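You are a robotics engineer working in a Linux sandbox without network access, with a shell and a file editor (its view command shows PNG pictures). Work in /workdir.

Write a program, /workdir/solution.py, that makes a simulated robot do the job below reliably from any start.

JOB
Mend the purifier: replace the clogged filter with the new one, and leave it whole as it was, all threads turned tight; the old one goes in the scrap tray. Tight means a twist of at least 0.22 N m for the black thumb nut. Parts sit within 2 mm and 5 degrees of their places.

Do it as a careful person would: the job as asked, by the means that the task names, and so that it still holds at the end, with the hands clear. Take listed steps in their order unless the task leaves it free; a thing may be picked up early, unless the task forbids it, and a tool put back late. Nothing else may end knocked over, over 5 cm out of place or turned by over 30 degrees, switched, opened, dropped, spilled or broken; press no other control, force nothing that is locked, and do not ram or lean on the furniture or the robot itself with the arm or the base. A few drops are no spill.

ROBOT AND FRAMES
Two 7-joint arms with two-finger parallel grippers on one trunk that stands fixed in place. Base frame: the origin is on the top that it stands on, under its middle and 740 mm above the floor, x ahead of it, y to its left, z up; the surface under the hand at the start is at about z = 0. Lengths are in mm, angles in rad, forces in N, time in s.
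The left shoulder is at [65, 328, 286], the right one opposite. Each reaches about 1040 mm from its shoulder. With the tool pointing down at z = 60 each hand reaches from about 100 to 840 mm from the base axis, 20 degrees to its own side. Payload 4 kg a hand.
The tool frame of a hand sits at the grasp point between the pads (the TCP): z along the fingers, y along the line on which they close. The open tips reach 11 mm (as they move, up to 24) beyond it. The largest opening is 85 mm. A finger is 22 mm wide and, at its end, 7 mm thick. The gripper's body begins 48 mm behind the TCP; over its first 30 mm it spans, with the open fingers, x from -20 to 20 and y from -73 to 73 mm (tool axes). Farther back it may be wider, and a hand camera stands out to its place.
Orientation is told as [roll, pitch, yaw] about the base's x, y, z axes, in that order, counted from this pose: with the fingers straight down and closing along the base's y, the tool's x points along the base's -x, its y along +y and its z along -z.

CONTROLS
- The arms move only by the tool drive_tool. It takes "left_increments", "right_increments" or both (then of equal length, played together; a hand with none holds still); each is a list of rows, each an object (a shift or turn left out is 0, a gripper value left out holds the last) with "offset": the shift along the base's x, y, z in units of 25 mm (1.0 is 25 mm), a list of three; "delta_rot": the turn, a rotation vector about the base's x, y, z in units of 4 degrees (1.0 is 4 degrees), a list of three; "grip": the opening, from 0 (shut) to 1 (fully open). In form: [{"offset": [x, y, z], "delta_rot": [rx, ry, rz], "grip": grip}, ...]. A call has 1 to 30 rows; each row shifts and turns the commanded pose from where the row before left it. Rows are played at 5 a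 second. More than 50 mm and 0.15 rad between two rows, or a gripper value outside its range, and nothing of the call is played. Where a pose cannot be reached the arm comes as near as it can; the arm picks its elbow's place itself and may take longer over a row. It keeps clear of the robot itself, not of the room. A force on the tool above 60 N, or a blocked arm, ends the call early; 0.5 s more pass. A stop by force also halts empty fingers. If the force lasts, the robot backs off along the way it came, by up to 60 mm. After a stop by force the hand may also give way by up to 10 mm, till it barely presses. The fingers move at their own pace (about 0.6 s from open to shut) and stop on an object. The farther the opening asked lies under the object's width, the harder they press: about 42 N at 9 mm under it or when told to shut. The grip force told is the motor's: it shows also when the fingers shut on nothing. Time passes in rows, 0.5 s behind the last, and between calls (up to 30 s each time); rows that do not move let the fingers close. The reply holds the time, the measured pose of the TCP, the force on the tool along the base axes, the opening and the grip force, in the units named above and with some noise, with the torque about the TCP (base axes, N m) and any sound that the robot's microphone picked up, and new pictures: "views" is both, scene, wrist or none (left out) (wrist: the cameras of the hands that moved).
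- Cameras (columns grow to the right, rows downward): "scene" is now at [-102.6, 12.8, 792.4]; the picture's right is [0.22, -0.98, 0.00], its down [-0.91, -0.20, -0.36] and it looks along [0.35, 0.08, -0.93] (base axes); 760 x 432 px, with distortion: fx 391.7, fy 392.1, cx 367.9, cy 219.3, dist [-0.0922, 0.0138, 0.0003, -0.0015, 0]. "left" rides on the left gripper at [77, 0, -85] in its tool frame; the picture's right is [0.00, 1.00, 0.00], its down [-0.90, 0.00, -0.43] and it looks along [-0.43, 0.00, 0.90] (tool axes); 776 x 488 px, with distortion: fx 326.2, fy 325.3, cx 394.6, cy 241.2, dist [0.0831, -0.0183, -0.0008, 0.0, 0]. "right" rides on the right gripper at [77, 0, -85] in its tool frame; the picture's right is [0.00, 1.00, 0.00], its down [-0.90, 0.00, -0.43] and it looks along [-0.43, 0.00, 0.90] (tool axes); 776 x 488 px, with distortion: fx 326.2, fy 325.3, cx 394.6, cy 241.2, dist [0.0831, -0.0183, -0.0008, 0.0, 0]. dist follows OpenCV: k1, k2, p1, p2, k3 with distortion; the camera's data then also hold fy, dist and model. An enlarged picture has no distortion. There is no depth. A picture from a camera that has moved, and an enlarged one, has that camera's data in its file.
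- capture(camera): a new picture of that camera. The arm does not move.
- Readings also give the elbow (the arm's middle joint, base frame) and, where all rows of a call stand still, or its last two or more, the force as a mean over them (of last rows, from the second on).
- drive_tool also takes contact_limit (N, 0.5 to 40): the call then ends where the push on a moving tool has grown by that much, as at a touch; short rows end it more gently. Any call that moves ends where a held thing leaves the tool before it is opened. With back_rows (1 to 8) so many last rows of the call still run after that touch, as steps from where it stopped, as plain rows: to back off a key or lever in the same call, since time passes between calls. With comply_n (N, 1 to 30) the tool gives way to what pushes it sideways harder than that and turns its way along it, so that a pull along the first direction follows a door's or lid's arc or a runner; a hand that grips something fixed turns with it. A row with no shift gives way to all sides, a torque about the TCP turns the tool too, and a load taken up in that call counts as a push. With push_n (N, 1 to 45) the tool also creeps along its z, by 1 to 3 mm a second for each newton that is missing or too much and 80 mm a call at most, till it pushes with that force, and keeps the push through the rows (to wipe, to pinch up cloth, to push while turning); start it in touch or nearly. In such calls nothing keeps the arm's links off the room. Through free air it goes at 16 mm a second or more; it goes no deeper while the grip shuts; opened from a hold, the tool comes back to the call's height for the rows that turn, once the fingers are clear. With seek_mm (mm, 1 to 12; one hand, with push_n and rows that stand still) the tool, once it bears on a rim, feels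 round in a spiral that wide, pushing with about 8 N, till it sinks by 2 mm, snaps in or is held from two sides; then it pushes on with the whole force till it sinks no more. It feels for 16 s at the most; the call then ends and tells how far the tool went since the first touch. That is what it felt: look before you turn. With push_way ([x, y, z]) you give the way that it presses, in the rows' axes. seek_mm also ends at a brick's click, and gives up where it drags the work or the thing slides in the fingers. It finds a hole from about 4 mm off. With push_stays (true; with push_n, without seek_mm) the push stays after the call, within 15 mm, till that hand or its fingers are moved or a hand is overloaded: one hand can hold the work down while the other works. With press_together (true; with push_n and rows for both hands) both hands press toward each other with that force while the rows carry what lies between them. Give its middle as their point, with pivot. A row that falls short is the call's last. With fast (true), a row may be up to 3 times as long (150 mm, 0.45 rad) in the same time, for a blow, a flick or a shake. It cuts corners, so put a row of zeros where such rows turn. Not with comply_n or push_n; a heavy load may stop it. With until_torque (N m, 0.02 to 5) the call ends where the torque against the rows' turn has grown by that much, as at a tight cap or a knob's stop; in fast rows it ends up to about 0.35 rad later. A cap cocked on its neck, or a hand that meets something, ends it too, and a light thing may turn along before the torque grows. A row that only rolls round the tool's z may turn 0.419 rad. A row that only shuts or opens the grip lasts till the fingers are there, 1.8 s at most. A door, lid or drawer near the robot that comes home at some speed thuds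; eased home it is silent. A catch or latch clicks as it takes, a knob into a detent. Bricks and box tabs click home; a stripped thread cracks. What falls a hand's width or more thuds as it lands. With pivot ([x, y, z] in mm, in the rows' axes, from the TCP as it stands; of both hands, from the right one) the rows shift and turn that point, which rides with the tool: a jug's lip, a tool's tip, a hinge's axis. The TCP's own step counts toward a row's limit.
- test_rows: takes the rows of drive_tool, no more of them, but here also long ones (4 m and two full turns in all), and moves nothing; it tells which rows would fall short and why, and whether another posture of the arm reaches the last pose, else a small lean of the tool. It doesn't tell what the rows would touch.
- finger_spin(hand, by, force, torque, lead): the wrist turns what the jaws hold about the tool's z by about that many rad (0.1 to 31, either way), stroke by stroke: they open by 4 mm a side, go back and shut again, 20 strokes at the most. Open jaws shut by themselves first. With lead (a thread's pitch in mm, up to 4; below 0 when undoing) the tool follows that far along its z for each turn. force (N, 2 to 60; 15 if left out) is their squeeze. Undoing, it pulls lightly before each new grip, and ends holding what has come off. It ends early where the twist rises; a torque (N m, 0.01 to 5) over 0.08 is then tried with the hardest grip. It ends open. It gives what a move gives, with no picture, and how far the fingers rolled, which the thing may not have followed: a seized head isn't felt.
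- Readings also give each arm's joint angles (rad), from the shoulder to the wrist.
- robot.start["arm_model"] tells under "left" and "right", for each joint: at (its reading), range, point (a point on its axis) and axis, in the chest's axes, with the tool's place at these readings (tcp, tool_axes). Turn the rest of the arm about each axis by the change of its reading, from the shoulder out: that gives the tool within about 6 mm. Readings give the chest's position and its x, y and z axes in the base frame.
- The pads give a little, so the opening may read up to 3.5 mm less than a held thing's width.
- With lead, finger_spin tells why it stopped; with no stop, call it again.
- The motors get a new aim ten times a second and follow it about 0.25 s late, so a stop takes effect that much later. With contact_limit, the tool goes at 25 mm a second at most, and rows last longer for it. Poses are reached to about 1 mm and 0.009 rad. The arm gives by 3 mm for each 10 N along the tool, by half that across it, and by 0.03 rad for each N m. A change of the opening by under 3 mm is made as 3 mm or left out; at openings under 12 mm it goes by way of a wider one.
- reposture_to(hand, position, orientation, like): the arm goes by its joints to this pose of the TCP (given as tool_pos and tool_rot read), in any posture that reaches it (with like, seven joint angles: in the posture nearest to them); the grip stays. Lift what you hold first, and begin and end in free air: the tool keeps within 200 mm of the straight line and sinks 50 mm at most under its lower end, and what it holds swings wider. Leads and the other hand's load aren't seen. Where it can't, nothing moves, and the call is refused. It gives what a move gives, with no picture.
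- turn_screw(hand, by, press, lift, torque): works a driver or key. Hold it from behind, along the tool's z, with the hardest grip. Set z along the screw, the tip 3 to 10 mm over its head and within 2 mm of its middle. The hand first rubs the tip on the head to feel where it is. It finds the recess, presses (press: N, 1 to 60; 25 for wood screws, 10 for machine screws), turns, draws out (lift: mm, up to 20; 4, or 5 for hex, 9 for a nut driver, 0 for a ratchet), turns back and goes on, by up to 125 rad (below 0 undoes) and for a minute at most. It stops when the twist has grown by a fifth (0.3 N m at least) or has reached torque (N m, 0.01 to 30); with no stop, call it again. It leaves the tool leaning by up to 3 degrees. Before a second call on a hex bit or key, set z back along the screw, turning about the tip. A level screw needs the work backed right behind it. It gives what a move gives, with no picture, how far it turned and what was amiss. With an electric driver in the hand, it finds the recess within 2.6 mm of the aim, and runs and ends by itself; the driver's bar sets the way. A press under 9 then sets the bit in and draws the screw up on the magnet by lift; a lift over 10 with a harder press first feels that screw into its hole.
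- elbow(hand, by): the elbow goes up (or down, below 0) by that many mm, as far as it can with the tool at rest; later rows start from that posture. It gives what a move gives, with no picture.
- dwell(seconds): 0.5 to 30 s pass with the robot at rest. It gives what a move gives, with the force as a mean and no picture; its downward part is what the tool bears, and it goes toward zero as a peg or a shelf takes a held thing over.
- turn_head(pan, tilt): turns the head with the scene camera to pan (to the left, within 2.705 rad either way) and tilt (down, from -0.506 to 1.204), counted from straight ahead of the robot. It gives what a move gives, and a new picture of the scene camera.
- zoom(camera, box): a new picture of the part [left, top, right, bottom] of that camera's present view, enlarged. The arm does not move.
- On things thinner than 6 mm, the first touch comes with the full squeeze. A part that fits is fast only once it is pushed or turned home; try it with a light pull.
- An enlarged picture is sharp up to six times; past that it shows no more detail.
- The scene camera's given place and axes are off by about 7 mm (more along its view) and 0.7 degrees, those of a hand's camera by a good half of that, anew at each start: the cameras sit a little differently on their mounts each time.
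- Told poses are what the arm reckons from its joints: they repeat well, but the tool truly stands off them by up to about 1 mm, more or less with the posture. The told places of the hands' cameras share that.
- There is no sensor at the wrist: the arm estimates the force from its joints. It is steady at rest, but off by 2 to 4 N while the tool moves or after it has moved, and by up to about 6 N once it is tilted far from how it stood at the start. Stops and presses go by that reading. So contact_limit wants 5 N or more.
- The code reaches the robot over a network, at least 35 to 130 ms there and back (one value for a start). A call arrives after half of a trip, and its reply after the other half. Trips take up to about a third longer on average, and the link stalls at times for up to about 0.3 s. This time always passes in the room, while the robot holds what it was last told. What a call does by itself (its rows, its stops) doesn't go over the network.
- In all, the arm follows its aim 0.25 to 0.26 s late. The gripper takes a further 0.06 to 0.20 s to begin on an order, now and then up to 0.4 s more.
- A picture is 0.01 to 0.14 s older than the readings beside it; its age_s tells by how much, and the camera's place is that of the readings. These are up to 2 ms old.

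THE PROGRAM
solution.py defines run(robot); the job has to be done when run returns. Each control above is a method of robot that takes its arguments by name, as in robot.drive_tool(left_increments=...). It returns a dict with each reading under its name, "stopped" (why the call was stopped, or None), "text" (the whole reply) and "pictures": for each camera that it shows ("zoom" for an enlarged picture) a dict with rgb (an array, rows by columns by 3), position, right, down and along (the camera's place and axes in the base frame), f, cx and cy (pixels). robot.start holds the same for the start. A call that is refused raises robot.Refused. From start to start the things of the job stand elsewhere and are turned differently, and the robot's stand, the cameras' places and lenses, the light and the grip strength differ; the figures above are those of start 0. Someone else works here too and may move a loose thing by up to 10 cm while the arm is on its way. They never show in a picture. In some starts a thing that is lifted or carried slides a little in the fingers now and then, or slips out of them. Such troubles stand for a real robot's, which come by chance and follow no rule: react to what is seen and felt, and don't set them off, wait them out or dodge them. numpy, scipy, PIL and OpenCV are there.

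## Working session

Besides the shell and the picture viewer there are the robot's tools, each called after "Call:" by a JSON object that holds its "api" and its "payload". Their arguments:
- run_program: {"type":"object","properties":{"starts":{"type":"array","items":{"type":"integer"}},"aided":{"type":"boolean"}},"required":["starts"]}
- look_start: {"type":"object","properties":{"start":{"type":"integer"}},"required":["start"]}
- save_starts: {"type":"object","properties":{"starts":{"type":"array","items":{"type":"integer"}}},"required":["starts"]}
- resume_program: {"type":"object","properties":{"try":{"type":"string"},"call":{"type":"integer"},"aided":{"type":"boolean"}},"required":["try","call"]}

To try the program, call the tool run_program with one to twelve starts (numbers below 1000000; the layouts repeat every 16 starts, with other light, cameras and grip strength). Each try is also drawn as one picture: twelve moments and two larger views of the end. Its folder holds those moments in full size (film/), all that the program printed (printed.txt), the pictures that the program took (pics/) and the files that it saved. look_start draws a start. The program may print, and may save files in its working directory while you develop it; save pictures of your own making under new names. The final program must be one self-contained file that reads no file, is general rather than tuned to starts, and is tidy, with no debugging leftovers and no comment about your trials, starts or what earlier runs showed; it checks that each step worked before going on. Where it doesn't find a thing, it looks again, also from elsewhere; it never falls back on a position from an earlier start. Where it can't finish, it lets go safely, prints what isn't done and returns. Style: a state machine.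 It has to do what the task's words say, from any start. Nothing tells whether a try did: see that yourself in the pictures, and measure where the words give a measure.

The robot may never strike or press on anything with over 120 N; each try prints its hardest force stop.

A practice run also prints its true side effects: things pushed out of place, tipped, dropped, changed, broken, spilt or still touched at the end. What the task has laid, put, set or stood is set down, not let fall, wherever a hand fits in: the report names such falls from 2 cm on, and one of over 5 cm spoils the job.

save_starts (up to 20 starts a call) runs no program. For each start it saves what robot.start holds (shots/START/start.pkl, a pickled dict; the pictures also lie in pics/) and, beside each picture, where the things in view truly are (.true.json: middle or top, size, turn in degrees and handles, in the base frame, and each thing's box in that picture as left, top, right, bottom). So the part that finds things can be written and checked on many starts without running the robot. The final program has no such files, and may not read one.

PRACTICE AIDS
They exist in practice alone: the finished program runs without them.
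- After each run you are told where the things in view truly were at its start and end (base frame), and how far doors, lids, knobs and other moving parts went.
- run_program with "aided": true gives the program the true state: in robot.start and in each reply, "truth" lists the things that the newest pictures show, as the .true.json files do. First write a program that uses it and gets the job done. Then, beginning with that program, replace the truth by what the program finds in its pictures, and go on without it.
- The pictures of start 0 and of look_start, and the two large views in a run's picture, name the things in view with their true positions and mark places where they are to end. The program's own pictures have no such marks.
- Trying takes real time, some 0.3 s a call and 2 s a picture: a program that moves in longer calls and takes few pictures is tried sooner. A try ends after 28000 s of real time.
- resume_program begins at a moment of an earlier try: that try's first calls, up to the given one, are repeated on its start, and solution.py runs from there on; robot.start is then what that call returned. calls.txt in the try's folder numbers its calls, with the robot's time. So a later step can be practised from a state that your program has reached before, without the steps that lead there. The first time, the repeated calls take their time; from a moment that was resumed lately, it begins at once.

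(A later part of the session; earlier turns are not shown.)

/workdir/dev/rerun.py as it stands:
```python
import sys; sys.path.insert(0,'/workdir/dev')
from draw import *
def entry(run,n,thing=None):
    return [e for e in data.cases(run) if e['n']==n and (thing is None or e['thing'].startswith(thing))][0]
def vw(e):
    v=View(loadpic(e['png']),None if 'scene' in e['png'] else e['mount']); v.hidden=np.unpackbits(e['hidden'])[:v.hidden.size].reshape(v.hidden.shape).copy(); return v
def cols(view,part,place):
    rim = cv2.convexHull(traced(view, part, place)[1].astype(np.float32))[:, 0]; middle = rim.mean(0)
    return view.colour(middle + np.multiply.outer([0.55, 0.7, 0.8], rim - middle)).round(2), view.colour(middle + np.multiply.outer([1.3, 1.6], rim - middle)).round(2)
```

```bash
cd /workdir; cat src/e_arm.py src/f_bench.py
```

```text
# ---------------------------------------------------------------- moving

class Setback(Exception):
    """A step did not work; the state machine recovers and takes it up again."""


class NoWay(Setback):
    """This arm cannot get there."""


class Slipped(Setback):
    def __init__(self, part):
        super().__init__(f"the {part.name} has slipped out of the fingers")
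        self.part = part


@dataclass
class Station:
    """A point on which a spot of the hand, or of its load, is to come down."""
    point: np.ndarray
    spot: tuple = (0.0, 0.0, 0.0)   # in the tool's axes
    gap: float = 85.0               # of the fingers there
    worked_on: tuple = ()           # things that the hand is meant to come close to
    roll: float = None              # the last joint's angle there, if it matters
    yaw: float = None               # the hand's yaw there, if one is preferred
    turns: tuple = ()               # by which the hand has to be free to roll there

    def pose(self, yaw, lean):
        """The hand's pose there, or one for each of several yaws."""
        poses = np.stack(np.broadcast_arrays(*self.point, yaw, lean), -1)
        poses[..., :3] -= tool_axes(poses) @ self.spot
        return poses


@dataclass
class Load:
    """A part in the fingers."""
    part: Part
    middle: np.ndarray      # in the tool's axes
    slant: float            # the lean of the hand at which it is upright
    tilt: float             # at which it is to be set down

    @property
    def lean(self):
        """Of the hand, for setting it down."""
        return self.slant + self.tilt

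    def place(self, pose):
        """Where it is when the hand is at this pose."""
        return Place(pose[:3] + tool_axes(pose) @ self.middle, pose[3], pose[4] - self.slant)


def pad_spot(part):
    """The point midway between the ends of the pads, in the tool's axes, when they hold that part."""
    return 0.0, 0.0, finger_reach(2 * part.radius) - 11.0


def raised(pose, height):
    """The same pose at another height."""
    return np.concatenate([pose[:2], [height], pose[3:]])


def rows_through(poses):
    """One row of drive_tool for each step from pose to pose."""
    axes = Rotation.from_matrix(tool_axes(poses))
    turns = np.degrees((axes[1:] * axes[:-1].inv()).as_rotvec()) / 4
    shifts = np.diff(np.asarray(poses)[:, :3], axis=0) / 25
    return [{"offset": shift.tolist(), "delta_rot": turn.tolist()} for shift, turn in zip(shifts, turns)]


class Arm:
    """One arm with its hand and camera. Poses are [x, y, z, yaw, lean]."""

    TRAVEL = 165.0          # the grasp point's height between places, at which a part clears the rod
    LINKS = np.array([421.0, 314.0, 310.0])     # upper arm, forearm, and from the wrist to the grasp point
    FULL_OPENING = 85.0
    PARKED = 0.0, (-0.5, 1.3, 1.55)     # how far the arm is turned inward, and its bends from the shoulder on
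    UPRIGHT = 0.0, (0.0, 1.4, 1.74)
    READY = 0.76, (0.35, 1.35, 1.44)

    def __init__(self, robot, side):
        self.robot, self.side = robot, side
        self.sign = 1 if side == "right" else -1
        model = robot.start["arm_model"][side]
        self.shoulder = np.array([*model["point"][0][:2], 0.0]) + robot.start["chest position"]
        self.mount = None       # the error of its camera's told place, once that is measured
        self.load = None
        self.parked = False
        self.shunned = []       # poses at which a step has failed, so that it is tried again from another side
        self.idle_twist = 0.0   # what the torque about the vertical reads with the fingers empty
        self.reading = robot.start
        self.aim = self.pose
        self.forget_aim()

    # what the arm tells

    def read(self, name):
        return np.array(self.reading[f"{self.side}_{name}"], float)

    @property
    def gap(self):
        return float(self.read("finger_gap"))

    @property
    def pose(self):
        _, pitch, yaw = self.read("tool_rot")
        return np.append(self.read("tool_pos"), [yaw, pitch])

    @property
    def twist(self):
        """The torque with which the hand turns something clockwise."""
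        return self.read("moment")[2] - self.idle_twist

    def forget_aim(self):
        """Take the measured pose for the commanded one, after a move that ended on its own."""
        self.aim, self.aim_roll = self.aim + self.offset(), self.read("tool_rot")[0]

    def spans(self, part):
        return abs(self.gap - 2 * part.radius + 0.7) < 3.5

    def call(self, control, **arguments):
        """Use a control that moves the arm; gives why it was stopped, if it was."""
        self.reading = getattr(self.robot, control)(**arguments)
        stopped = self.reading["stopped"]
        if self.read("grasp_force") < 2:
            self.idle_twist += 0.08 * self.twist
        if self.load and (not self.spans(self.load.part) or "left the tool" in (stopped or "")):
            part, self.load = self.load.part, None
            self.forget_aim()
            raise Slipped(part)
        return stopped

    def look(self):
        """A view from the hand's camera, with the fingers and their load left out of account."""
        view = View(self.robot.capture(camera=self.side)["pictures"][self.side], self.mount)
        axes, half, tip = tool_axes(self.pose), self.gap / 2, finger_reach(self.gap)
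        for side in (-1, 1):
            corners = [[x, side * y, z] for x in (-14, 14)
                       for y, z in ((half - 2, tip), (half + 10, tip), (half - 2, -40), (half + 45, -40))]
            view.hide(self.pose[:3] + np.array(corners) @ axes.T)
        if self.load:
            self.check_load(view)
            view.hide_part(self.load.part, self.load.place(self.pose))
        return view

    def check_load(self, view):
        """See whether the load has slid or turned in the fingers, and if so take that into account."""
        load, held = self.load, self.load.place(self.pose)
        starts = [replace(held, position=held.position - slide * UP) for slide in (0, 4, 8, 12)]
        seen = max((fit([view], load.part, start, [2.0, 2.0, 3.0, 1e-3, 0.08]) for start in starts),
                   key=lambda place: place.support)
        strayed = length(seen.position - held.position) > 2.5 or abs(seen.tilt - held.tilt) > 0.08
        if seen.support > LEAST_SUPPORT and strayed:
            load.middle = (seen.position - self.pose[:3]) @ tool_axes(self.pose) * [1, 0, 1]
            load.slant = self.pose[4] - seen.tilt

    # plain moves

    def drive(self, poses, opening=None, **options):
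        """Play one row for each pose; gives why the move ended early, if it did."""
        rows = rows_through([self.aim, *poses])
        level = -math.degrees(self.aim_roll) / 4 * turning(self.aim[3], self.aim[4])[:, 0]
        rows[0]["delta_rot"] = (rows[0]["delta_rot"] + level).tolist()
        if opening is not None:
            rows[0]["grip"] = min(opening / self.FULL_OPENING, 1.0)
        for first in range(0, len(rows), 30):
            stopped = self.call("drive_tool", **{f"{self.side}_increments": rows[first:first + 30]}, **options)
            if stopped:
                self.forget_aim()
                return stopped
        self.aim, self.aim_roll = np.array(poses[-1], float), 0.0
        return None

    def steps_to(self, waypoints, stride):
        """Poses along the waypoints, at most a stride apart, easing out at the end."""
        chain = np.array([self.aim, *waypoints])
        legs = np.diff(chain, axis=0)
        lengths = np.maximum(length(legs[:, :3]) / stride, length(legs[:, 3:]) / 0.125) + 1e-6
        marks = np.append(0.0, np.cumsum(lengths))
        whole = math.ceil(marks[-1])
        stops = np.linspace(0, marks[-1], whole + 1)[1:]
        if whole > 1:
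            stops = np.insert(stops, -1, marks[-1] * (1 - 0.3 / whole))
        return np.stack([np.interp(stops, marks, column) for column in chain.T], 1)

    def move(self, *waypoints, opening=None, stride=28.0):
        """Go through free air, and make sure that the hand arrived."""
        poses = self.steps_to(waypoints, stride)
        rows = 9 if np.abs(poses[:, 4]).max() < 0.4 else 4      # a leaning hand drags the elbow along fast
        for leg in np.array_split(poses, math.ceil(len(poses) / rows)):
            stopped = self.drive(leg, opening)
            if stopped or length(self.offset()[:3]) > 8 or length(self.offset()[3:]) > 0.08:
                self.forget_aim()
                raise Setback(f"the {self.side} hand did not arrive ({stopped or 'it fell short'})")
            self.tuck_elbow()

    def tuck_elbow(self):
        """Raise the elbow if it has swung toward the trunk or a wall, as it does when the hand rolls."""
        swing = (self.read("elbow") - self.shoulder) @ self.forearm(self.aim)[2]
        if self.aim[2] > self.TRAVEL - 10 and abs(swing) > 60:
            if self.call("elbow", hand=self.side, by=400):
                self.forget_aim()

    def offset(self):
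        """How far the hand stands off its aim."""
        offset = self.pose - self.aim
        offset[3] = wrapped(offset[3])
        return offset

    def settle(self, pose):
        """Go to a nearby pose and trim the hand's place to within a fraction of a millimetre."""
        self.move(pose, stride=20.0)
        for _ in range(3):
            if length(self.offset()[:2]) < 0.5 and abs(self.offset()[2]) < 0.8:
                break
            self.aim[:3] += 0.6 * self.offset()[:3]
            self.move(pose)

    def rise(self, height=TRAVEL):
        if self.aim[2] < height - 1:
            self.move(raised(self.aim, height), stride=25.0)

    def feel_down(self, height, limit):
        """Sink to a height, slowly at the end; gives whether something was touched on the way."""
        start = self.aim[2]
        slow = max(min(start - height, 18.0), 0.1)
        heights = np.concatenate([np.arange(start, height + slow, -5.0)[1:],
                                  np.linspace(height + slow, height, math.ceil(slow / 2.5) + 1)])
        return bool(self.drive([raised(self.aim, z) for z in heights], contact_limit=limit))

    def grip(self, opening):
        self.drive([self.aim], opening)

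    def get_up(self):
        """Rise, with a step aside if the robot itself is in the way."""
        for aside in (np.zeros(3), *(12 * circle(8))):
            goal = raised(self.aim, self.TRAVEL) + [*aside, 0, 0]
            if self.aim[2] < self.TRAVEL - 5 and self.can_follow([goal]):
                self.move(goal, stride=20.0)
        if self.aim[2] < self.TRAVEL - 5:
            raise Setback(f"the {self.side} hand cannot rise")

    def fold(self, inward, bends):
        """Go by the joints to a posture with the whole arm in one upright plane, so that the elbow stays in."""
        slopes, bearing = np.cumsum(bends), self.sign * inward
        hand = turning(bearing) @ [np.sin(slopes) @ self.LINKS, 0.0, np.cos(slopes) @ self.LINKS]
        stopped = self.call("reposture_to", hand=self.side, position=(self.shoulder + hand).tolist(),
                            orientation=[0.0, math.pi - slopes[2], wrapped(bearing + math.pi)],
                            like=[inward, bends[0], 0.0, bends[1], 0.0, bends[2], 0.0])
        self.forget_aim()
        if stopped:
            raise Setback(f"the {self.side} arm did not fold ({stopped})")

    def park(self):
        """Go up and lean the arm back, out of the way of the other one and of the scene camera."""
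        if not self.parked:
            self.drive(self.steps_to([raised(self.aim, max(self.aim[2], 380.0))], 35.0))
            self.fold(*self.UPRIGHT)
            self.fold(*self.PARKED)
            self.grip(20.0)
            self.parked = True

    def unpark(self):
        if self.parked:
            self.parked = False
            self.fold(*self.UPRIGHT)
            self.fold(*self.READY)

    # planning

    def wrist_offset(self, poses):
        return poses[..., :3] - self.LINKS[2] * tool_axes(poses)[..., 2] - self.shoulder

    def forearm(self, poses):
        """The directions along the forearm, under it and outward from it, with the elbow on top."""
        offset, (upper, fore, _) = self.wrist_offset(poses), self.LINKS
        stretch, ahead = length(offset)[..., None], offset * FLAT / length(offset * FLAT)[..., None]
        slope = (np.arcsin(offset[..., 2:] / stretch)
                 - np.arccos(np.clip((fore ** 2 + stretch ** 2 - upper ** 2) / (2 * fore * stretch), -1, 1)))
        cos, sin = np.cos(slope), np.sin(slope)
        return cos * ahead + sin * UP, sin * ahead - cos * UP, self.sign * np.cross(ahead, UP)

    def within_reach(self, room, poses):
        """Whether the arm gets to the poses without turning its wrist over or putting its elbow near a wall."""
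        offset, forearm = self.wrist_offset(poses), self.forearm(poses)
        along, under, outward = np.sum(forearm * tool_axes(poses)[..., 2], -1)
        swing = 250 * np.maximum(-outward, 0)[..., None] * forearm[2]   # as the fingers point inward
        elbow = self.shoulder + offset - self.LINKS[1] * forearm[0] + swing
        return ((length(offset) > 246) & (length(offset) < 710) & (length(offset * FLAT) > 200) & (along > -0.42)
                & (under > np.minimum(np.abs(outward) - 0.1, 0.25)) & (room.wall_distance(elbow) > 55))

    def wrist_roll(self, poses):
        """The last joint's angle, about, at poses that are reached from the present one."""
        here, there = self.wrist_offset(self.aim), self.wrist_offset(poses)
        swing = np.arctan2(there[..., 1], there[..., 0]) - math.atan2(here[1], here[0])
        return self.read("joint angles")[6] + self.sign * (poses[..., 3] - self.aim[3] - swing)

    def clearance(self, room, poses, gap, worked_on=()):
        """The hand's clearance in the room and from the other arm, which stands upright on its shoulder."""
        hand = hand_balls(gap)
        balls = poses[..., None, :3] + np.einsum("...ij,bj->...bi", tool_axes(poses), hand[:, :3])
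        other = length((balls - self.shoulder * [1, -1, 1]) * FLAT) - hand[:, 3] - 52
        return np.minimum(room.clearance(poses, gap, worked_on), other.min(-1))

    def stances(self, room, station, yaw, lean):
        """Poses at a station as (cost, pose), leaving out those that cannot work. Without a yaw, any will do."""
        if yaw is None:
            middle = self.aim[3] + (0.0 if station.yaw is None else wrapped(station.yaw - self.aim[3]))
            yaws = middle + np.arange(-36, 37) * math.radians(15)
        else:
            yaws = self.aim[3] + wrapped(yaw - self.aim[3]) + np.array([-2, 0, 2]) * math.pi
        poses = station.pose(yaws, lean)
        rise = np.maximum(self.TRAVEL - poses[0, 2], 0)
        shaft = np.array([poses + [0, 0, share * rise, 0, 0] for share in (0.0, 0.2, 0.5, 1.0)]
                         + [poses + [0, 0, 0, turn, 0] for turn in station.turns])
        free = self.clearance(room, shaft, station.gap, station.worked_on).min(0)
        stretch = length(self.wrist_offset(shaft))
        roll = self.wrist_roll(poses)
        cost = (np.maximum(30 - free, 0) / 8 + np.maximum(8 - free, 0) + np.maximum(285 - stretch.min(0), 0) / 12
                + 2 * np.maximum(np.abs(roll) - 2, 0) + 4 * abs(lean) + 3 * lean ** 2)
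        if station.roll is not None:
            cost += 3 * np.abs(roll - station.roll)
        if station.yaw is not None:
            cost += 4 * (np.abs(wrapped(yaws - station.yaw)) > 0.01)
        for pose in self.shunned:
            cost += 3 * ((length((poses - pose)[:, :2]) < 30) & (np.abs(wrapped(yaws - pose[3])) < 0.6))
        usable = (free > 0) & (self.within_reach(room, shaft) & (np.abs(self.wrist_roll(shaft)) < 2.8)).all(0)
        return list(zip(cost[usable], poses[usable]))

    def routes(self, room, start, goal, gap):
        """Lists of waypoints that lead to a pose through clear air: a few that differ, the best first."""
        def ramp(begin, end):
            return np.clip((np.linspace(0.1, 1, 10) - begin) / (end - begin), 0, 1)

        middle = (start + goal)[:3] / 2
        points = level_grid(np.array([250.0, 0.0, middle[2]]), 270, 90.0).reshape(-1, 3)
        vias = np.vstack([middle, points, points + 120 * UP])[:, None]
        tracks = start[:3] + ramp(0, 0.5)[:, None] * (vias - start[:3]) + ramp(0.5, 1)[:, None] * (goal[:3] - vias)
        timings = [(0, 1, 1), (0, 0.5, 1), (0.5, 1, 1)]     # when the hand rolls, and how long it takes to lean
        if start[4] or goal[4]:
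            timings += [(0.25, 0.75, 0.3), (0.25, 0.5, 0.3), (0.5, 0.75, 0.3)]
        paths = np.zeros((len(timings), *tracks.shape[:2], 5))
        for path, (begin, end, spell) in zip(paths, timings):
            path[..., :3], path[..., 3] = tracks, start[3] + ramp(begin, end) * (goal - start)[3]
            path[..., 4] = start[4] * (1 - ramp(0, spell)) + goal[4] * ramp(1 - spell, 1)
        paths = np.vstack(paths)
        paths = paths[self.within_reach(room, paths).all(1)]
        if len(paths) == 0:
            return
        vias = paths[:, 4]
        free = self.clearance(room, paths[:, :-1], gap)
        stretch = length(self.wrist_offset(paths))
        cost = (length((vias - start)[:, :3]) + length((goal - vias)[:, :3])) / 100
        cost += (np.maximum(45 - free, 0) ** 2).sum(1) / 400 + np.maximum(290 - stretch, 0).sum(1) / 30
        if self.load:       # better carried over the table than over the floor
            cost += np.maximum(70 - room.at(room.table_depth, paths[..., :3]), 0).sum(1) / 40
        cost[free.min(1) < 0] = np.inf
        for _ in range(3):
            best = cost.argmin()
            if cost[best] < np.inf:
                yield list(paths[best])
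            cost[length((vias - vias[best])[:, :3]) < 100] = np.inf

    def can_follow(self, waypoints):
        rows = rows_through([self.aim, *waypoints])
        try:
            return "fall short" not in self.robot.test_rows(**{f"{self.side}_increments": rows})["text"]
        except self.robot.Refused:
            return False

    def way_to(self, room, station, pose, before=()):
        """Waypoints to above a pose at a station, tested with some leeway down to that pose; or None."""
        above = raised(pose, max(pose[2], self.TRAVEL))
        leeway = [end + [*aside, 0, 0] for end in (above, pose) for aside in 8 * circle(4)]
        leeway += [pose + [0, 0, 0, turn, 0] for turn in station.turns]
        for route in self.routes(room, before[-1] if before else self.aim, above, station.gap):
            if self.can_follow([*before, *route, *leeway]):
                return route
        return None

    def approach(self, room, station, grasps=((None, 0.0, 0.0),), onward=None):
        """Go above a station, in a stance that also lets the hand go on to the onward one.

        Each grasp gives a yaw (or None), a lean, and the lean for later; gives that of the one chosen.
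        """
        self.unpark()
        choices = []
        for yaw, lean, later in grasps:
            firsts = self.stances(room, station, yaw, lean)
            seconds = self.stances(room, onward, None, later) if onward else [(6 * later ** 2, None)]
            for (cost, first), (more, second) in itertools.product(firsts, seconds):
                turn = abs(first[3] - self.aim[3]) + (abs(second[3] - first[3]) if onward else 0)
                choices.append((cost + more + 0.25 * turn, first, second, later))
        failed, ways = [], {}
        for _, first, second, later in sorted(choices, key=lambda choice: choice[0]):
            if any(pose is not None and length((pose - bad)[3:] * [1, 3]) < 0.3 and length((pose - bad)[:3]) < 20
                   for bad in failed for pose in (first, second)):
                continue
            if len(failed) > 30:
                break
            if tuple(first) not in ways:
                ways[tuple(first)] = self.way_to(room, station, first)
            way = ways[tuple(first)]
            if way is None:
                failed.append(first)
            elif onward and not self.way_to(room, onward, second, [*way, first, way[-1]]):
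                failed.append(second)
            else:
                self.move(*way, opening=None if self.load else station.gap)
                return later
        raise NoWay(f"no way for the {self.side} hand to {np.round(station.point).tolist()}")


# ---------------------------------------------------------------- keeping track of things

class Missing(Setback):
    """A thing is not where it was thought to be."""

    def __init__(self, thing):
        super().__init__(f"the {thing.name} is not in sight")
        self.thing = thing


class Bench:
    """What is known of where the job's things are."""

    def __init__(self):
        self.places = {}                        # a part that is lost or in the fingers has none
        self.stack = [OLD_FILTER, GUARD, NUT]   # what sits on the rod, from below

    def off_rod(self, points):
        return length((points - self.places[HOUSING].position) * FLAT)

    def note(self, thing, place):
        """Enter a thing's place; what sits on the rod goes along with the housing."""
        if thing is HOUSING:
            for part in self.stack:
                if part in self.places:
                    self.places[part].position += place.position - self.places[HOUSING].position
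                else:
                    self.places[part] = part.resting(place.position, part.seat)
        elif thing in PARTS:
            self.forget(thing)
            tilt = wrapped(place.tilt)
            place = replace(place, yaw=place.yaw + math.pi * (tilt < 0), tilt=abs(tilt))
            if place.upright and not place.askew and self.off_rod(place.position) < 9:
                self.stack.append(thing)
        self.places[thing] = place

    def forget(self, part):
        self.places.pop(part, None)
        if part in self.stack:
            self.stack.remove(part)

    def floor(self, part, points):
        """The height at which the part would rest over each point."""
        heights = np.zeros(points.shape[:-1])
        if part in self.places and self.places[part].askew:
            return heights + part.underside(self.places[part])
        for slab in (TRAY, HOUSING):
            if slab in self.places:
                heights = np.where(slab.distance(self.places[slab], points) < 0, slab.floor, heights)
        return np.where(part is NUT and self.off_rod(points) < 9, (NUT.seat + THREAD_TOP) / 2, heights)

    def lies_in(self, part, slab):
        return slab.distance(self.places[slab], self.places[part].position) < 0

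    def taken(self, thing, point):
        """Whether another part is known to be where a thing's middle would be."""
        return any(part.distance(self.places[part], point) < 0 for part in PARTS
                   if part is not thing and part in self.places
                   and not (part in self.stack and (thing is NUT or thing.radius > part.radius)))

    def sightings(self, view, thing, centre, reach, attitudes=None):
        """The places near the centre at which a view shows a thing, leaving out those of other parts."""
        if thing.tint:
            return find(view, thing, centre, reach)
        places = find(view, thing, centre, reach, attitudes or thing.attitudes, partial(self.floor, thing))
        return [place for place in places if not self.taken(thing, place.position)]

    def make_out(self, views, thing, centre):
        """A thing's place near the centre, however it lies, if views from several sides agree on it."""
        if thing.tint:
            places = [find(view, thing, centre, 40.0) for view in views]
            return places[0][0] if all(places) else None
        for attitudes in (thing.attitudes, thing.propped_attitudes):
            places = [place for place in triangulate(views, thing, centre, attitudes, partial(self.floor, thing))
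                      if not self.taken(thing, place.position)]
            if places:
                seen = max(places, key=lambda place: place.support)
                floor = self.floor(thing, seen.position)
                rests = abs(seen.skew) * thing.radius < 4.5 and abs(thing.underside(seen) + 1 - floor) < 7
                return thing.resting(seen.position, floor, seen.yaw, seen.tilt - seen.skew) if rests else seen
        return None

    def observe(self, view, thing):
        """Find a thing in a view near where it was thought to be; gives how far off it is."""
        before = self.places[thing]
        for reach in (16.0, 130.0):
            places = self.sightings(view, thing, before.position, reach, [(before.yaw, before.tilt)])
            if places and (reach > 16 or length(places[0].position - before.position) < reach):
                break
        if not places:
            raise Missing(thing)
        self.note(thing, places[0])
        return length((places[0].position - before.position) * FLAT)

    def nut_height(self, view):
        """How high the nut's underside is on the rod; None if the view does not show it there."""
        starts = [NUT.resting(self.places[HOUSING].position, height) for height in (90, 94, 98, 102)]
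        seen = max((fit([view], NUT, start, [0.3, 0.3, 4.0, 1e-3, 1e-3]) for start in starts),
                   key=lambda place: place.support)
        return NUT.underside(seen) if seen.support > LEAST_SUPPORT else None
```

```bash
cd /workdir; cat src/g_worker.py
```

```text
# ---------------------------------------------------------------- handling things

class Worker:
    """Finds, takes and puts the parts, with one arm at a time."""

    LEANS = (0.0, 0.18, -0.18, 0.35, -0.35, 0.5, 0.65, 0.8)
    TIPPING_LEANS = (-0.72, 0.85, 1.02, 1.24)   # from which a quarter turn keeps the hand off the table

    def __init__(self, robot):
        self.robot = robot
        self.arms = [Arm(robot, side) for side in ("left", "right")]    # the main one first
        self.bench = Bench()
        self.places = self.bench.places
        self.room = None
        self.scene_offset = np.zeros(3)     # what the scene camera's told place is off by
        self.guard_yaw = None               # the hand's yaw on taking the guard off, to put it back as it was
        self.fallen = set()                 # parts that have not been set down since they slipped
        self.shifted = set()                # pairs of an arm and a part that it has moved to get at it

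    # looking

    def scene(self, pan=0.0, tilt=1.204):
        view = View(self.robot.turn_head(pan=pan, tilt=tilt)["pictures"]["scene"])
        view.origin = view.origin + self.scene_offset
        return view

    def map_room(self):
        """With both arms out of the way, find the things in the scene and map the table round them."""
        for arm in self.arms:
            arm.park()
        first = self.scene()
        others = (self.scene(pan, tilt) for pan, tilt in ((0.5, 1.15), (-0.5, 1.15), (0.0, 0.95)))
        for view in itertools.chain([first], others):
            for thing in (HOUSING, TRAY, NEW_FILTER):
                if thing not in self.places and (thing is HOUSING or HOUSING in self.places):
                    for place in self.bench.sightings(view, thing, Room.CENTRE, 380, [(0.0, 0.0)])[:1]:
                        self.bench.note(thing, place)
            if all(thing in self.places for thing in (HOUSING, TRAY, NEW_FILTER)):
                break
        if HOUSING not in self.places:
            raise Setback(f"the {HOUSING.name} is not in sight")
        self.room = Room(first, self.places, [arm.shoulder for arm in self.arms])
        self.arms.sort(key=lambda arm: arm.shoulder[1] * self.places[HOUSING].position[1])

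    def measure(self):
        """Learn how the hand's camera sits, and just where the purifier is, by views from several sides."""
        arm, views, places = self.arm, [], []
        for roll, height in ((-1.7, 240.0), (-1.7, 170.0), (0.0, 200.0), (1.7, 170.0), (1.7, 240.0)):
            middle = self.places[HOUSING].position
            arm.approach(self.room, Station(middle + height * UP, roll=roll), self.grasps(self.LEANS[:6]))
            view = arm.look()
            for found in find(view, HOUSING, middle, 130)[:1]:
                place = fit([view], HOUSING, found, [8.0, 8.0, 8.0, 0.3, 1e-3])
                if places:
                    place.yaw = places[0].yaw + wrapped(place.yaw - places[0].yaw, math.pi / 2)
                views.append(view)
                places.append(place)
                if length(found.position - middle) > 30:
                    self.bench.note(HOUSING, found)
        if len(views) < 4:
            raise Missing(HOUSING)
        mount, place, worst = calibrate(views, places)
        if worst > 1.0:
            raise Setback("the views of the purifier disagree")
        offset = place.position - self.places[HOUSING].position
        if all(each.mount is None for each in self.arms) and length(offset) < 30:
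            self.scene_offset = offset
            self.room.shift(offset)
            for other in self.places.values():
                other.position = other.position + offset
        arm.mount = mount
        self.bench.note(HOUSING, place)

    def observe(self, *things):
        """Look at things from where the hand is; gives how far they are from where they were thought to be."""
        view = self.arm.look()
        return max([self.bench.observe(view, thing) for thing in things])

    def leads(self, thing):
        """Points at which a thing may be: first those near the hand, then from ever wider looks."""
        def nearest_first(points):
            return sorted(points, key=lambda point: length(point - start))

        def sighted(view, centre, reach):
            return [place.position for place in self.bench.sightings(view, thing, centre, reach)
                    if self.room.at(self.room.clutter_distance, place.position[None]) > 0][:3]

        arm, start = self.arm, self.arm.aim[:3] * FLAT
        yield from sighted(arm.look(), start, 120.0)
        if self.bench.off_rod(start) < 80:
            yield self.places[HOUSING].position
        self.stow()
        if thing.tint:
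            yield from sighted(self.scene(), Room.CENTRE, 440.0)
        else:
            yield from nearest_first(self.room.news(self.scene(), thing))
        for point in nearest_first(self.room.lookouts()):
            with contextlib.suppress(NoWay):
                arm.approach(self.room, Station(point + 230 * UP), self.grasps(self.LEANS[:4]))
                yield from sighted(arm.look(), point, 120.0)

    def look_for(self, thing):
        """Search for a thing till close views from two sides bear it out."""
        arm, tried = self.arm, []
        for point in self.leads(thing):
            point, views = point * FLAT, []
            occupied = thing in PARTS and self.bench.taken(thing, point)
            if occupied or any(length(point - other) < 20 for other in tried):
                continue
            tried.append(point)
            with contextlib.suppress(NoWay):
                for roll in (-1.5, 1.5):
                    arm.approach(self.room, Station(point + 180 * UP, roll=roll), self.grasps(self.LEANS))
                    views.append(arm.look())
                place = self.bench.make_out(views, thing, point)
                if place:
                    return self.bench.note(thing, place)
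        raise NoWay(f"the {arm.side} hand has not found the {thing.name}")

    def stow(self):
        """Park the working arm, by way of the open air over the purifier."""
        if not self.arm.parked:
            with contextlib.suppress(NoWay):
                self.arm.approach(self.room, Station(self.places[HOUSING].position + 300 * UP, roll=0.0))
            self.arm.park()

    def change_hands(self):
        self.stow()
        self.arm = self.arms[self.arm is self.arms[0]]

    # taking

    @staticmethod
    def grasps(leans, yaws=(None,)):
        """Grasps in which the hand keeps its lean."""
        return [(yaw, lean, lean) for yaw in yaws for lean in leans]

    def tipping_grasps(self, part, place):
        """Grasps from which a quarter turn of the hand brings a part nearer to upright."""
        tops = [math.atan2(place.axis[1], place.axis[0]) + end * math.pi for end in range(1 + part.reversible)]
        return [(top + math.pi * (lean < 0) if place.lying else None, lean, lean - math.copysign(LYING, lean))
                for top in tops for lean in self.TIPPING_LEANS]

    def can_tip(self, part, place):
        station = self.station_at(part, place, leaning=True)
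        return any(self.arm.stances(self.room, station, *grasp[:2]) for grasp in self.tipping_grasps(part, place))

    def station_at(self, part, place, leaning=False):
        """Where the pads take a part at a place. The corners of leaning pads reach lower."""
        along = max(part.bite, 18.0 if leaning else 0.0) - part.height / 2
        point = place.position + along * place.axis * (1 if place.upright or place.lying else -1)
        on_rod = self.bench.off_rod(point) < 9
        worked_on = (part, HOUSING, *self.bench.stack) if on_rod else (part,)
        yaw = None if part is not GUARD else self.guard_yaw if on_rod else place.yaw
        return Station(point, pad_spot(part), part.opening, worked_on, yaw=yaw)

    def close_in(self, thing, approach):
        """Go above a thing, and again if it has moved or cannot be seen from there; gives what `approach` gave."""
        arm = self.arm
        for _ in range(4):
            chosen = approach()
            try:
                if self.observe(thing) < 12:
                    return chosen
            except Missing:
                farther = Station(self.places[thing].position, spot=(40, 0, 220))
                arm.approach(self.room, farther, self.grasps([arm.aim[4]]))
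                self.observe(thing)
                return approach()
        raise Setback(f"the {thing.name} does not stay put")

    def take(self, part, grasps, onward=None):
        """Pick up a part, in a stance from which the hand can go on to the onward station."""
        arm = self.arm
        later = self.close_in(HOUSING if part in self.bench.stack else part, lambda: arm.approach(
            self.room, self.station_at(part, self.places[part]), grasps, onward))
        for close in (False, True):
            place, (yaw, lean) = self.places[part], arm.aim[3:]
            yaw += wrapped(place.yaw - yaw, math.pi) if place.tipped else 0.0
            station = self.station_at(part, place, max(abs(lean), abs(later), place.tilt) > 0.1)
            pose = station.pose(yaw, lean)
            arm.settle(raised(pose, pose[2] + part.top(place) + 22 - station.point[2]))
            if not close and self.observe(part) > 8:
                raise Setback(f"the {part.name} has moved")
        if arm.feel_down(pose[2], 10.0):
            raise Setback(f"something is in the way round the {part.name}")
        self.lift(part, place, later)

    def lift(self, part, place, later):
        """Shut the fingers on a part and raise it; `later` is the hand's lean for setting it down."""
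        arm = self.arm
        arm.grip(0.0)
        if not arm.spans(part):
            raise Setback(f"the {part.name} is not in the fingers")
        pose = arm.pose
        slant = pose[4] - place.tilt * (-1 if place.tipped and math.cos(place.yaw - pose[3]) < 0 else 1)
        middle = (place.position - pose[:3]) @ tool_axes(pose) * [1, 0, 1]
        quarters = round((later - slant) / LYING)
        if part.reversible and abs(quarters) == 2:
            slant, quarters = slant + quarters * LYING, 0
        arm.load = Load(part, middle, slant, quarters * LYING)
        if part is GUARD and self.guard_yaw is None:
            self.guard_yaw = pose[3]
        self.bench.forget(part)
        arm.rise()

    # putting

    def station_for_load(self, point, floor, worked_on=()):
        load = self.arm.load
        middle = load.part.resting(point, floor, tilt=load.tilt).position
        yaw = self.guard_yaw if load.part is GUARD and worked_on else None
        return Station(middle, load.middle, load.part.opening, worked_on, yaw=yaw)

    def load_height(self):
        load = self.arm.load
        return load.part.underside(load.place(self.arm.pose))

    def lower(self, floor, limit=7.0):
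        """Sink till the load rests; gives how far above the floor that is."""
        arm = self.arm
        if not arm.feel_down(arm.aim[2] - (self.load_height() - floor) - 8, limit):
            arm.look()
            if not arm.feel_down(arm.aim[2] - 12, limit):
                raise Setback(f"nothing bears the {arm.load.part.name}")
        return self.load_height() - floor

    def release(self):
        """Let go of the resting load and go up; gives the part."""
        arm, load = self.arm, self.arm.load
        place = load.place(arm.pose)
        floor = self.bench.floor(load.part, place.position)
        self.bench.note(load.part, load.part.resting(place.position, floor, place.yaw, load.tilt))
        self.fallen.discard(load.part)
        arm.load = None
        arm.grip(min(load.part.opening, 2 * load.part.radius + 16))
        arm.rise()
        return load.part

    def drop_offs(self):
        """Spots for the load, with the hand's yaws there: first such that it can be stood up afterwards."""
        load = self.arm.load
        spots = list(self.room.parking_spots(load.part, self.arms[0].shoulder))
        for spot in spots if load.tilt else ():
            yield spot, [yaw for yaw in np.arange(24) * math.pi / 12
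                         if self.can_tip(load.part, load.part.resting(spot, 0.0, yaw, load.tilt))]
        for spot in spots:
            yield spot, [None]

    def set_aside(self):
        """Put the load down on a free spot of the table."""
        arm = self.arm
        for spot, yaws in self.drop_offs():
            try:
                arm.approach(self.room, self.station_for_load(spot, 0.0), self.grasps([arm.load.lean], yaws))
            except NoWay:
                continue
            arm.look()
            arm.move(self.station_for_load(spot, 30.0).pose(arm.aim[3], arm.load.lean))
            if self.lower(0.0) < 8:
                self.observe(self.release())
                return
            arm.rise()
        raise NoWay(f"no room for the {arm.load.part.name}")

    def empty_hand(self):
        if self.arm.load:
            self.set_aside()

    def shift(self, part):
        """Move a part to a free spot, and set it on the end or side that is lowest."""
        place = self.places[part]
        ways = [(place.yaw, place.skew), (place.yaw + math.pi, -place.skew)] if place.tipped else [(None, 0.0)]
        self.take(part, [(yaw, lean, lean - skew) for yaw, skew in ways for lean in self.LEANS])
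        self.set_aside()

    def take_or_shift(self, part, grasps, onward=None):
        """Take a part; where it is awkward to get at, only move it to a handier spot."""
        try:
            self.take(part, grasps, onward)
        except NoWay:
            if (self.arm, part) in self.shifted:
                raise
            self.shift(part)
            self.shifted.add((self.arm, part))

    def fetch(self, part, home):
        """Get a part into the fingers, upright and in a grasp that serves for putting it on its home."""
        arm = self.arm
        for _ in range(8):
            if arm.load and arm.load.part is part and arm.load.tilt == 0:
                return
            if arm.load:
                self.set_aside()
            elif self.places[part].askew:
                self.shift(part)
            elif not self.places[part].upright:
                self.take_or_shift(part, self.tipping_grasps(part, self.places[part]))
                self.empty_hand()
            else:
                floor = THREAD_TOP if part is NUT else home.floor
                onward = self.station_at(part, part.resting(self.places[home].position, floor))
                self.take_or_shift(part, self.grasps(self.LEANS), onward)
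        raise Setback(f"the {part.name} does not come upright")

    def bring(self, part, home, floor, clear):
        """Carry a part to where its underside hangs at the height `clear` over the middle of its home."""
        arm = self.arm
        self.fetch(part, home)
        worked_on = (HOUSING, *self.bench.stack) if home is HOUSING else ()
        self.close_in(home, lambda: arm.approach(
            self.room, self.station_for_load(self.places[home].position, floor, worked_on),
            self.grasps([arm.load.lean])))
        arm.settle(self.station_for_load(self.places[home].position, clear).pose(arm.aim[3], arm.load.lean))

    def put_on_rod(self, part):
        """Put a part down over the rod, and see that it is there."""
        arm = self.arm
        floor = THREAD_TOP if part is NUT else part.seat
        self.bring(part, HOUSING, floor, ROD_TOP + 16)
        if self.lower(floor) > 2.5 and self.lower(floor, 11.0) > 2.5:
            arm.drive([arm.aim] * 2, push_n=10.0, push_way=[0, 0, -1], seek_mm=5.0)
            arm.forget_aim()
            arm.look()
            if self.load_height() - floor > 3.0 and self.lower(floor) > 3.0:
                raise Setback(f"the {part.name} does not go down over the rod")
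        self.observe(HOUSING, self.release())
        if part not in self.bench.stack:
            raise Setback(f"the {part.name} is not on the rod")

    def straddle_nut(self):
        """Bring the open fingers round the nut on the rod, with the hand straight and free to roll."""
        def station():
            seat = NUT.resting(self.places[HOUSING].position, NUT.seat + 2.5)
            return replace(self.station_at(NUT, seat), roll=0.0, turns=(-0.8, -0.4, 0.4, 0.8))

        arm = self.arm
        self.close_in(HOUSING, lambda: arm.approach(self.room, station()))
        pose = station().pose(arm.aim[3], 0.0)
        arm.settle(raised(pose, pose[2] + 26))
        if arm.feel_down(pose[2], 10.0):
            raise Setback("something is in the way round the nut")
        return pose
```

```bash
cd /workdir; cat src/h_task.py; cat /tmp/n5.py
```

```text
# ---------------------------------------------------------------- the job

class State(Enum):
    SURVEY = "find the purifier"
    UNDO_NUT = "undo the thumb nut"
    LIFT_GUARD = "take the guard off"
    SCRAP_OLD_FILTER = "put the clogged filter in the scrap tray"
    FIT_NEW_FILTER = "put the new filter on"
    FIT_GUARD = "put the guard back"
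    FIT_NUT = "put the thumb nut back"
    RUN_NUT_DOWN = "run the thumb nut down its thread"
    TIGHTEN = "turn the thumb nut tight"
    WITHDRAW = "take the hand clear"
    DONE = "done"
    RECOVER = "recover from a setback"
    SEARCH = "find what is missing"
    CLEAR_AWAY = "move a stray part out of the way"
    GIVE_UP = "let go safely"


class Jammed(Setback):
    """The nut has to come off and go on again."""


class Mender(Worker):
    """The state machine. Each state is a method of its name, which gives the next state."""

    PATIENCE = 7        # setbacks at any one step
    TWIST = 0.45        # N m aimed at: the 0.22 that the job asks, and more than the reading can be off by
    SLIP_TWIST = 0.32   # N m that will do if the fingers slip round the nut at that, stroke after stroke

    def __init__(self, robot):
        super().__init__(robot)
        self.setback = None
        self.doubted = None     # a slab that is not at its noted place
        self.setbacks = Counter()
        self.scrapped = self.nut_down = self.nut_tight = False

    def run(self):
        state = State.SURVEY
        while state is not State.DONE:
            try:
                state = getattr(self, state.name.lower())()
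            except Exception as setback:    # whatever went wrong, the hand is not to be left in the work
                print(f"Setback while trying to {state.value}: {setback}")
                self.setback = setback
                self.setbacks[state] += 1
                state = State.RECOVER if self.setbacks[state] < self.PATIENCE else State.GIVE_UP

    def due(self):
        """The state that the facts call for."""
        if self.arm.mount is None:
            return State.SURVEY
        if self.missing():
            return State.SEARCH
        if self.strays():
            return State.CLEAR_AWAY
        return self.step_due()

    def step_due(self):
        stack = self.bench.stack
        if stack != ASSEMBLY[:len(stack)]:
            return {NUT: State.UNDO_NUT, GUARD: State.LIFT_GUARD}.get(stack[-1], State.SCRAP_OLD_FILTER)
        if not self.scrapped:
            return State.SCRAP_OLD_FILTER
        seated = [part for part in stack if part not in self.fallen]
        if stack == [NEW_FILTER] and not self.filter_centred():
            return State.FIT_NEW_FILTER
        if seated != ASSEMBLY:
            return (State.FIT_NEW_FILTER, State.FIT_GUARD, State.FIT_NUT)[len(seated)]
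        return State.WITHDRAW if self.nut_tight else State.TIGHTEN if self.nut_down else State.RUN_NUT_DOWN

    def missing(self):
        held = self.arm.load and self.arm.load.part
        return [thing for thing in (HOUSING, *PARTS, TRAY)
                if thing is self.doubted or (thing not in self.places and thing is not held)]

    def strays(self):
        """Parts that have ended up on the housing or in the tray, where they do not belong."""
        loose = [part for part in PARTS if part in self.places and part not in self.bench.stack]
        return [part for part in loose if self.bench.lies_in(part, HOUSING)
                or (part is not OLD_FILTER and self.bench.lies_in(part, TRAY))]

    def filter_centred(self):
        return self.bench.off_rod(self.places[NEW_FILTER].position) < 1.4

    # the steps of the job

    def survey(self):
        if self.room is None:
            self.map_room()
        self.measure()
        return self.due()

    def undo_nut(self):
        self.nut_down = self.nut_tight = False
        pose = self.straddle_nut()
        self.twist_nut(0.5)
        if "come off" not in self.spin_nut(pose, -1, force=25.0):
            raise Setback("the nut does not come off")
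        drawn_up = self.arm.pose[2] - pose[2] - 1.0
        self.lift(NUT, NUT.resting(self.arm.pose[:3], THREAD_TOP + drawn_up), 0.0)
        self.set_aside()
        return self.due()

    def lift_guard(self):
        self.empty_hand()
        flats = self.places[HOUSING].yaw + (np.arange(GUARD_FLATS) + 0.5) * 2 * math.pi / GUARD_FLATS
        self.take(GUARD, self.grasps(self.LEANS, flats))
        self.set_aside()
        return self.due()

    def scrap_old_filter(self):
        try:
            self.bring(OLD_FILTER, TRAY, TRAY.floor, TRAY.rim + 20)
            if self.lower(TRAY.floor) > 8:
                raise Setback("something is in the way in the tray")
            self.observe(TRAY, self.release())
        except NoWay:
            if OLD_FILTER not in self.places or not self.bench.lies_in(OLD_FILTER, TRAY):
                raise
        self.scrapped = self.bench.lies_in(OLD_FILTER, TRAY)
        if not self.scrapped:
            raise Setback("the clogged filter is not in the tray")
        return self.due()

    def fit_new_filter(self):
        self.put_on_rod(NEW_FILTER)
        if not self.filter_centred():
            raise Setback("the new filter sits off the middle")
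        return self.due()

    def fit_guard(self):
        self.put_on_rod(GUARD)
        return self.due()

    def fit_nut(self):
        self.put_on_rod(NUT)
        return self.due()

    def run_nut_down(self):
        self.spin_nut(self.straddle_nut(), 1, force=12.0, torque=0.08)
        rolled = self.arm.reading["fingers rolled"]
        if not self.nut_is_down():
            raise Setback("the nut has stopped short") if rolled > 1.0 else Jammed("the nut binds")
        self.nut_down = True
        return self.due()

    def tighten(self):
        self.straddle_nut()
        twists = []
        while max(twists, default=0.0) < self.TWIST and sum(twist > self.SLIP_TWIST for twist in twists) < 3:
            if len(twists) >= 2 + 4 * any(twist > self.SLIP_TWIST for twist in twists):
                self.nut_down = False
                raise Setback("the nut still turns easily")
            twists.append(self.twist_nut(-0.7))
        if not self.nut_is_down():
            raise Jammed("the nut is tight before it is down")
        print(f"The thumb nut took a twist of about {max(twists):.2f} N m.")
        self.nut_tight = True
        return self.due()

    def withdraw(self):
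        self.arm.rise(260.0)
        print("The purifier is mended.")
        return State.DONE

    # the nut on its thread

    def spin_nut(self, pose, way, **options):
        """Spin the nut down (1) or up (-1), centred at the pose, till something stops that; gives what did."""
        arm, rolled = self.arm, 0.0
        while rolled < 100:
            arm.settle(np.append(pose[:3], [arm.aim[3], 0.0]))
            stopped = arm.call("finger_spin", hand=arm.side, by=12.5 * way, lead=THREAD_PITCH * way, **options)
            arm.forget_aim()
            if stopped:
                return stopped
            rolled += max(abs(arm.reading["fingers rolled"]), 3.0)
        raise Jammed("the nut spins without end")

    def twist_nut(self, angle):
        """Turn the nut step by step till it is tight, at most by the angle; gives the highest twist.

        The hand presses down meanwhile, so that the purifier does not turn along.
        """
        arm = self.arm
        start, readings, twist = arm.aim.copy(), [0.0, 0.0], 0.0
        arm.grip(0.0)
        if not arm.spans(NUT):
            raise Missing(NUT)
        for turn in np.linspace(0, angle, round(abs(angle) / 0.05) + 1):
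            if arm.drive([start + [0, 0, 0, turn, 0]] * 2, push_n=8.0):
                raise Setback("the hand was stopped at the nut")
            readings.append(arm.twist)
            twist = max(twist, np.mean(readings[-3:]))
            if twist >= self.TWIST:
                break
        arm.drive([raised(arm.aim, start[2] + 5)], NUT.opening)
        arm.forget_aim()
        arm.settle(start)
        return twist

    def nut_is_down(self):
        """Go up and see whether the nut is down on the guard."""
        self.arm.rise()
        view = self.arm.look()
        self.bench.observe(view, HOUSING)
        height = self.bench.nut_height(view)
        if height is None:
            raise Missing(NUT)
        return height < NUT.seat + 3.5

    # mishaps

    def recover(self):
        setback, self.setback = self.setback, None
        if isinstance(setback, Slipped):
            self.fallen.add(setback.part)
        else:
            self.arm.shunned.append(self.arm.pose)
        if isinstance(setback, Missing):
            if setback.thing in PARTS:
                self.bench.forget(setback.thing)
            else:
                self.doubted = setback.thing
        self.get_clear()
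        if isinstance(setback, NoWay):
            self.empty_hand()
            self.change_hands()
        return State.UNDO_NUT if isinstance(setback, Jammed) else self.due()

    def get_clear(self):
        arm = self.arm
        arm.forget_aim()
        if not arm.load and arm.aim[2] < Arm.TRAVEL - 15:
            arm.grip(arm.gap + 12)
        arm.get_up()
        arm.tuck_elbow()

    def search(self):
        self.empty_hand()
        self.look_for(self.missing()[0])
        self.doubted = None
        return self.due()

    def clear_away(self):
        self.empty_hand()
        self.shift(self.strays()[0])
        return self.due()

    def give_up(self):
        steps = list(State)
        undone = steps[steps.index(self.step_due()):steps.index(State.WITHDRAW)]
        print("Not done:", "; ".join(step.value for step in undone) or State.WITHDRAW.value)
        for way_out in (self.get_clear, self.empty_hand, self.set_down_here, self.get_clear):
                way_out()
        return State.DONE

    def set_down_here(self):
        """Set the load, if there is one, on whatever is under it."""
        if self.arm.load:
            self.lower(0.0)
            self.release()


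def run(robot):
    Mender(robot).run()
import sys; sys.path.insert(0,'/workdir/dev')
from rerun import *
import glob
def world(d):
    k=int(d.split('start')[1])%16
    class R: start=pickle.load(open(f'shots/{k}/start.pkl','rb'))
    m=Mender(R); p=sorted(x for x in glob.glob(d+'/pics/*_scene.png') if not x.endswith('000_scene.png'))[0]
    v=View(loadpic(p))
    for t in (HOUSING,TRAY,NEW_FILTER):
        for pl in m.bench.sightings(v,t,Room.CENTRE,380,[(0.,0.)])[:1]: m.bench.note(t,pl)
    m.room=Room(v,m.places,[a.shoulder for a in m.arms])
    E=pickle.load(open(d+'/finds.pkl','rb'))
    off=(np.array([e for e in E if data.NAMES[HOUSING.name] in e['all']][0]['all'][data.NAMES[HOUSING.name]]['centre'])-m.places[HOUSING].position)*FLAT; m.room.shift(off)
    for q in m.places.values(): q.position=q.position+off
    return m,E
if __name__=='__main__':
  for d in sys.argv[1:]:
    m,E=world(d); T={}
    for e in E: T.update(e['all'])
    t=T['black thumb nut']; c=np.array(t['centre']); print(d,c,t['tilt'],'leaflet',T['leaflet']['centre'],'clutter dist',m.room.at(m.room.clutter_distance,c[None]).round(1))
    m.bench.forget(NUT); m.places.pop(NEW_FILTER,None); pl=NUT.resting(c,0); m.bench.note(NUT,pl); st=m.station_at(NUT,pl,True)
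    for lean in Worker.LEANS:
        poses=st.pose(np.arange(24)*math.pi/12,lean); hand=hand_balls(st.gap)
        balls=poses[...,None,:3]+np.einsum("...ij,bj->...bi",tool_axes(poses),hand[:,:3])
        cl=m.room.at(m.room.clutter_distance,balls)-5-hand[:,3]; i=cl.min(1).argmax(); print(' lean',lean,cl[i].round().astype(int))
```

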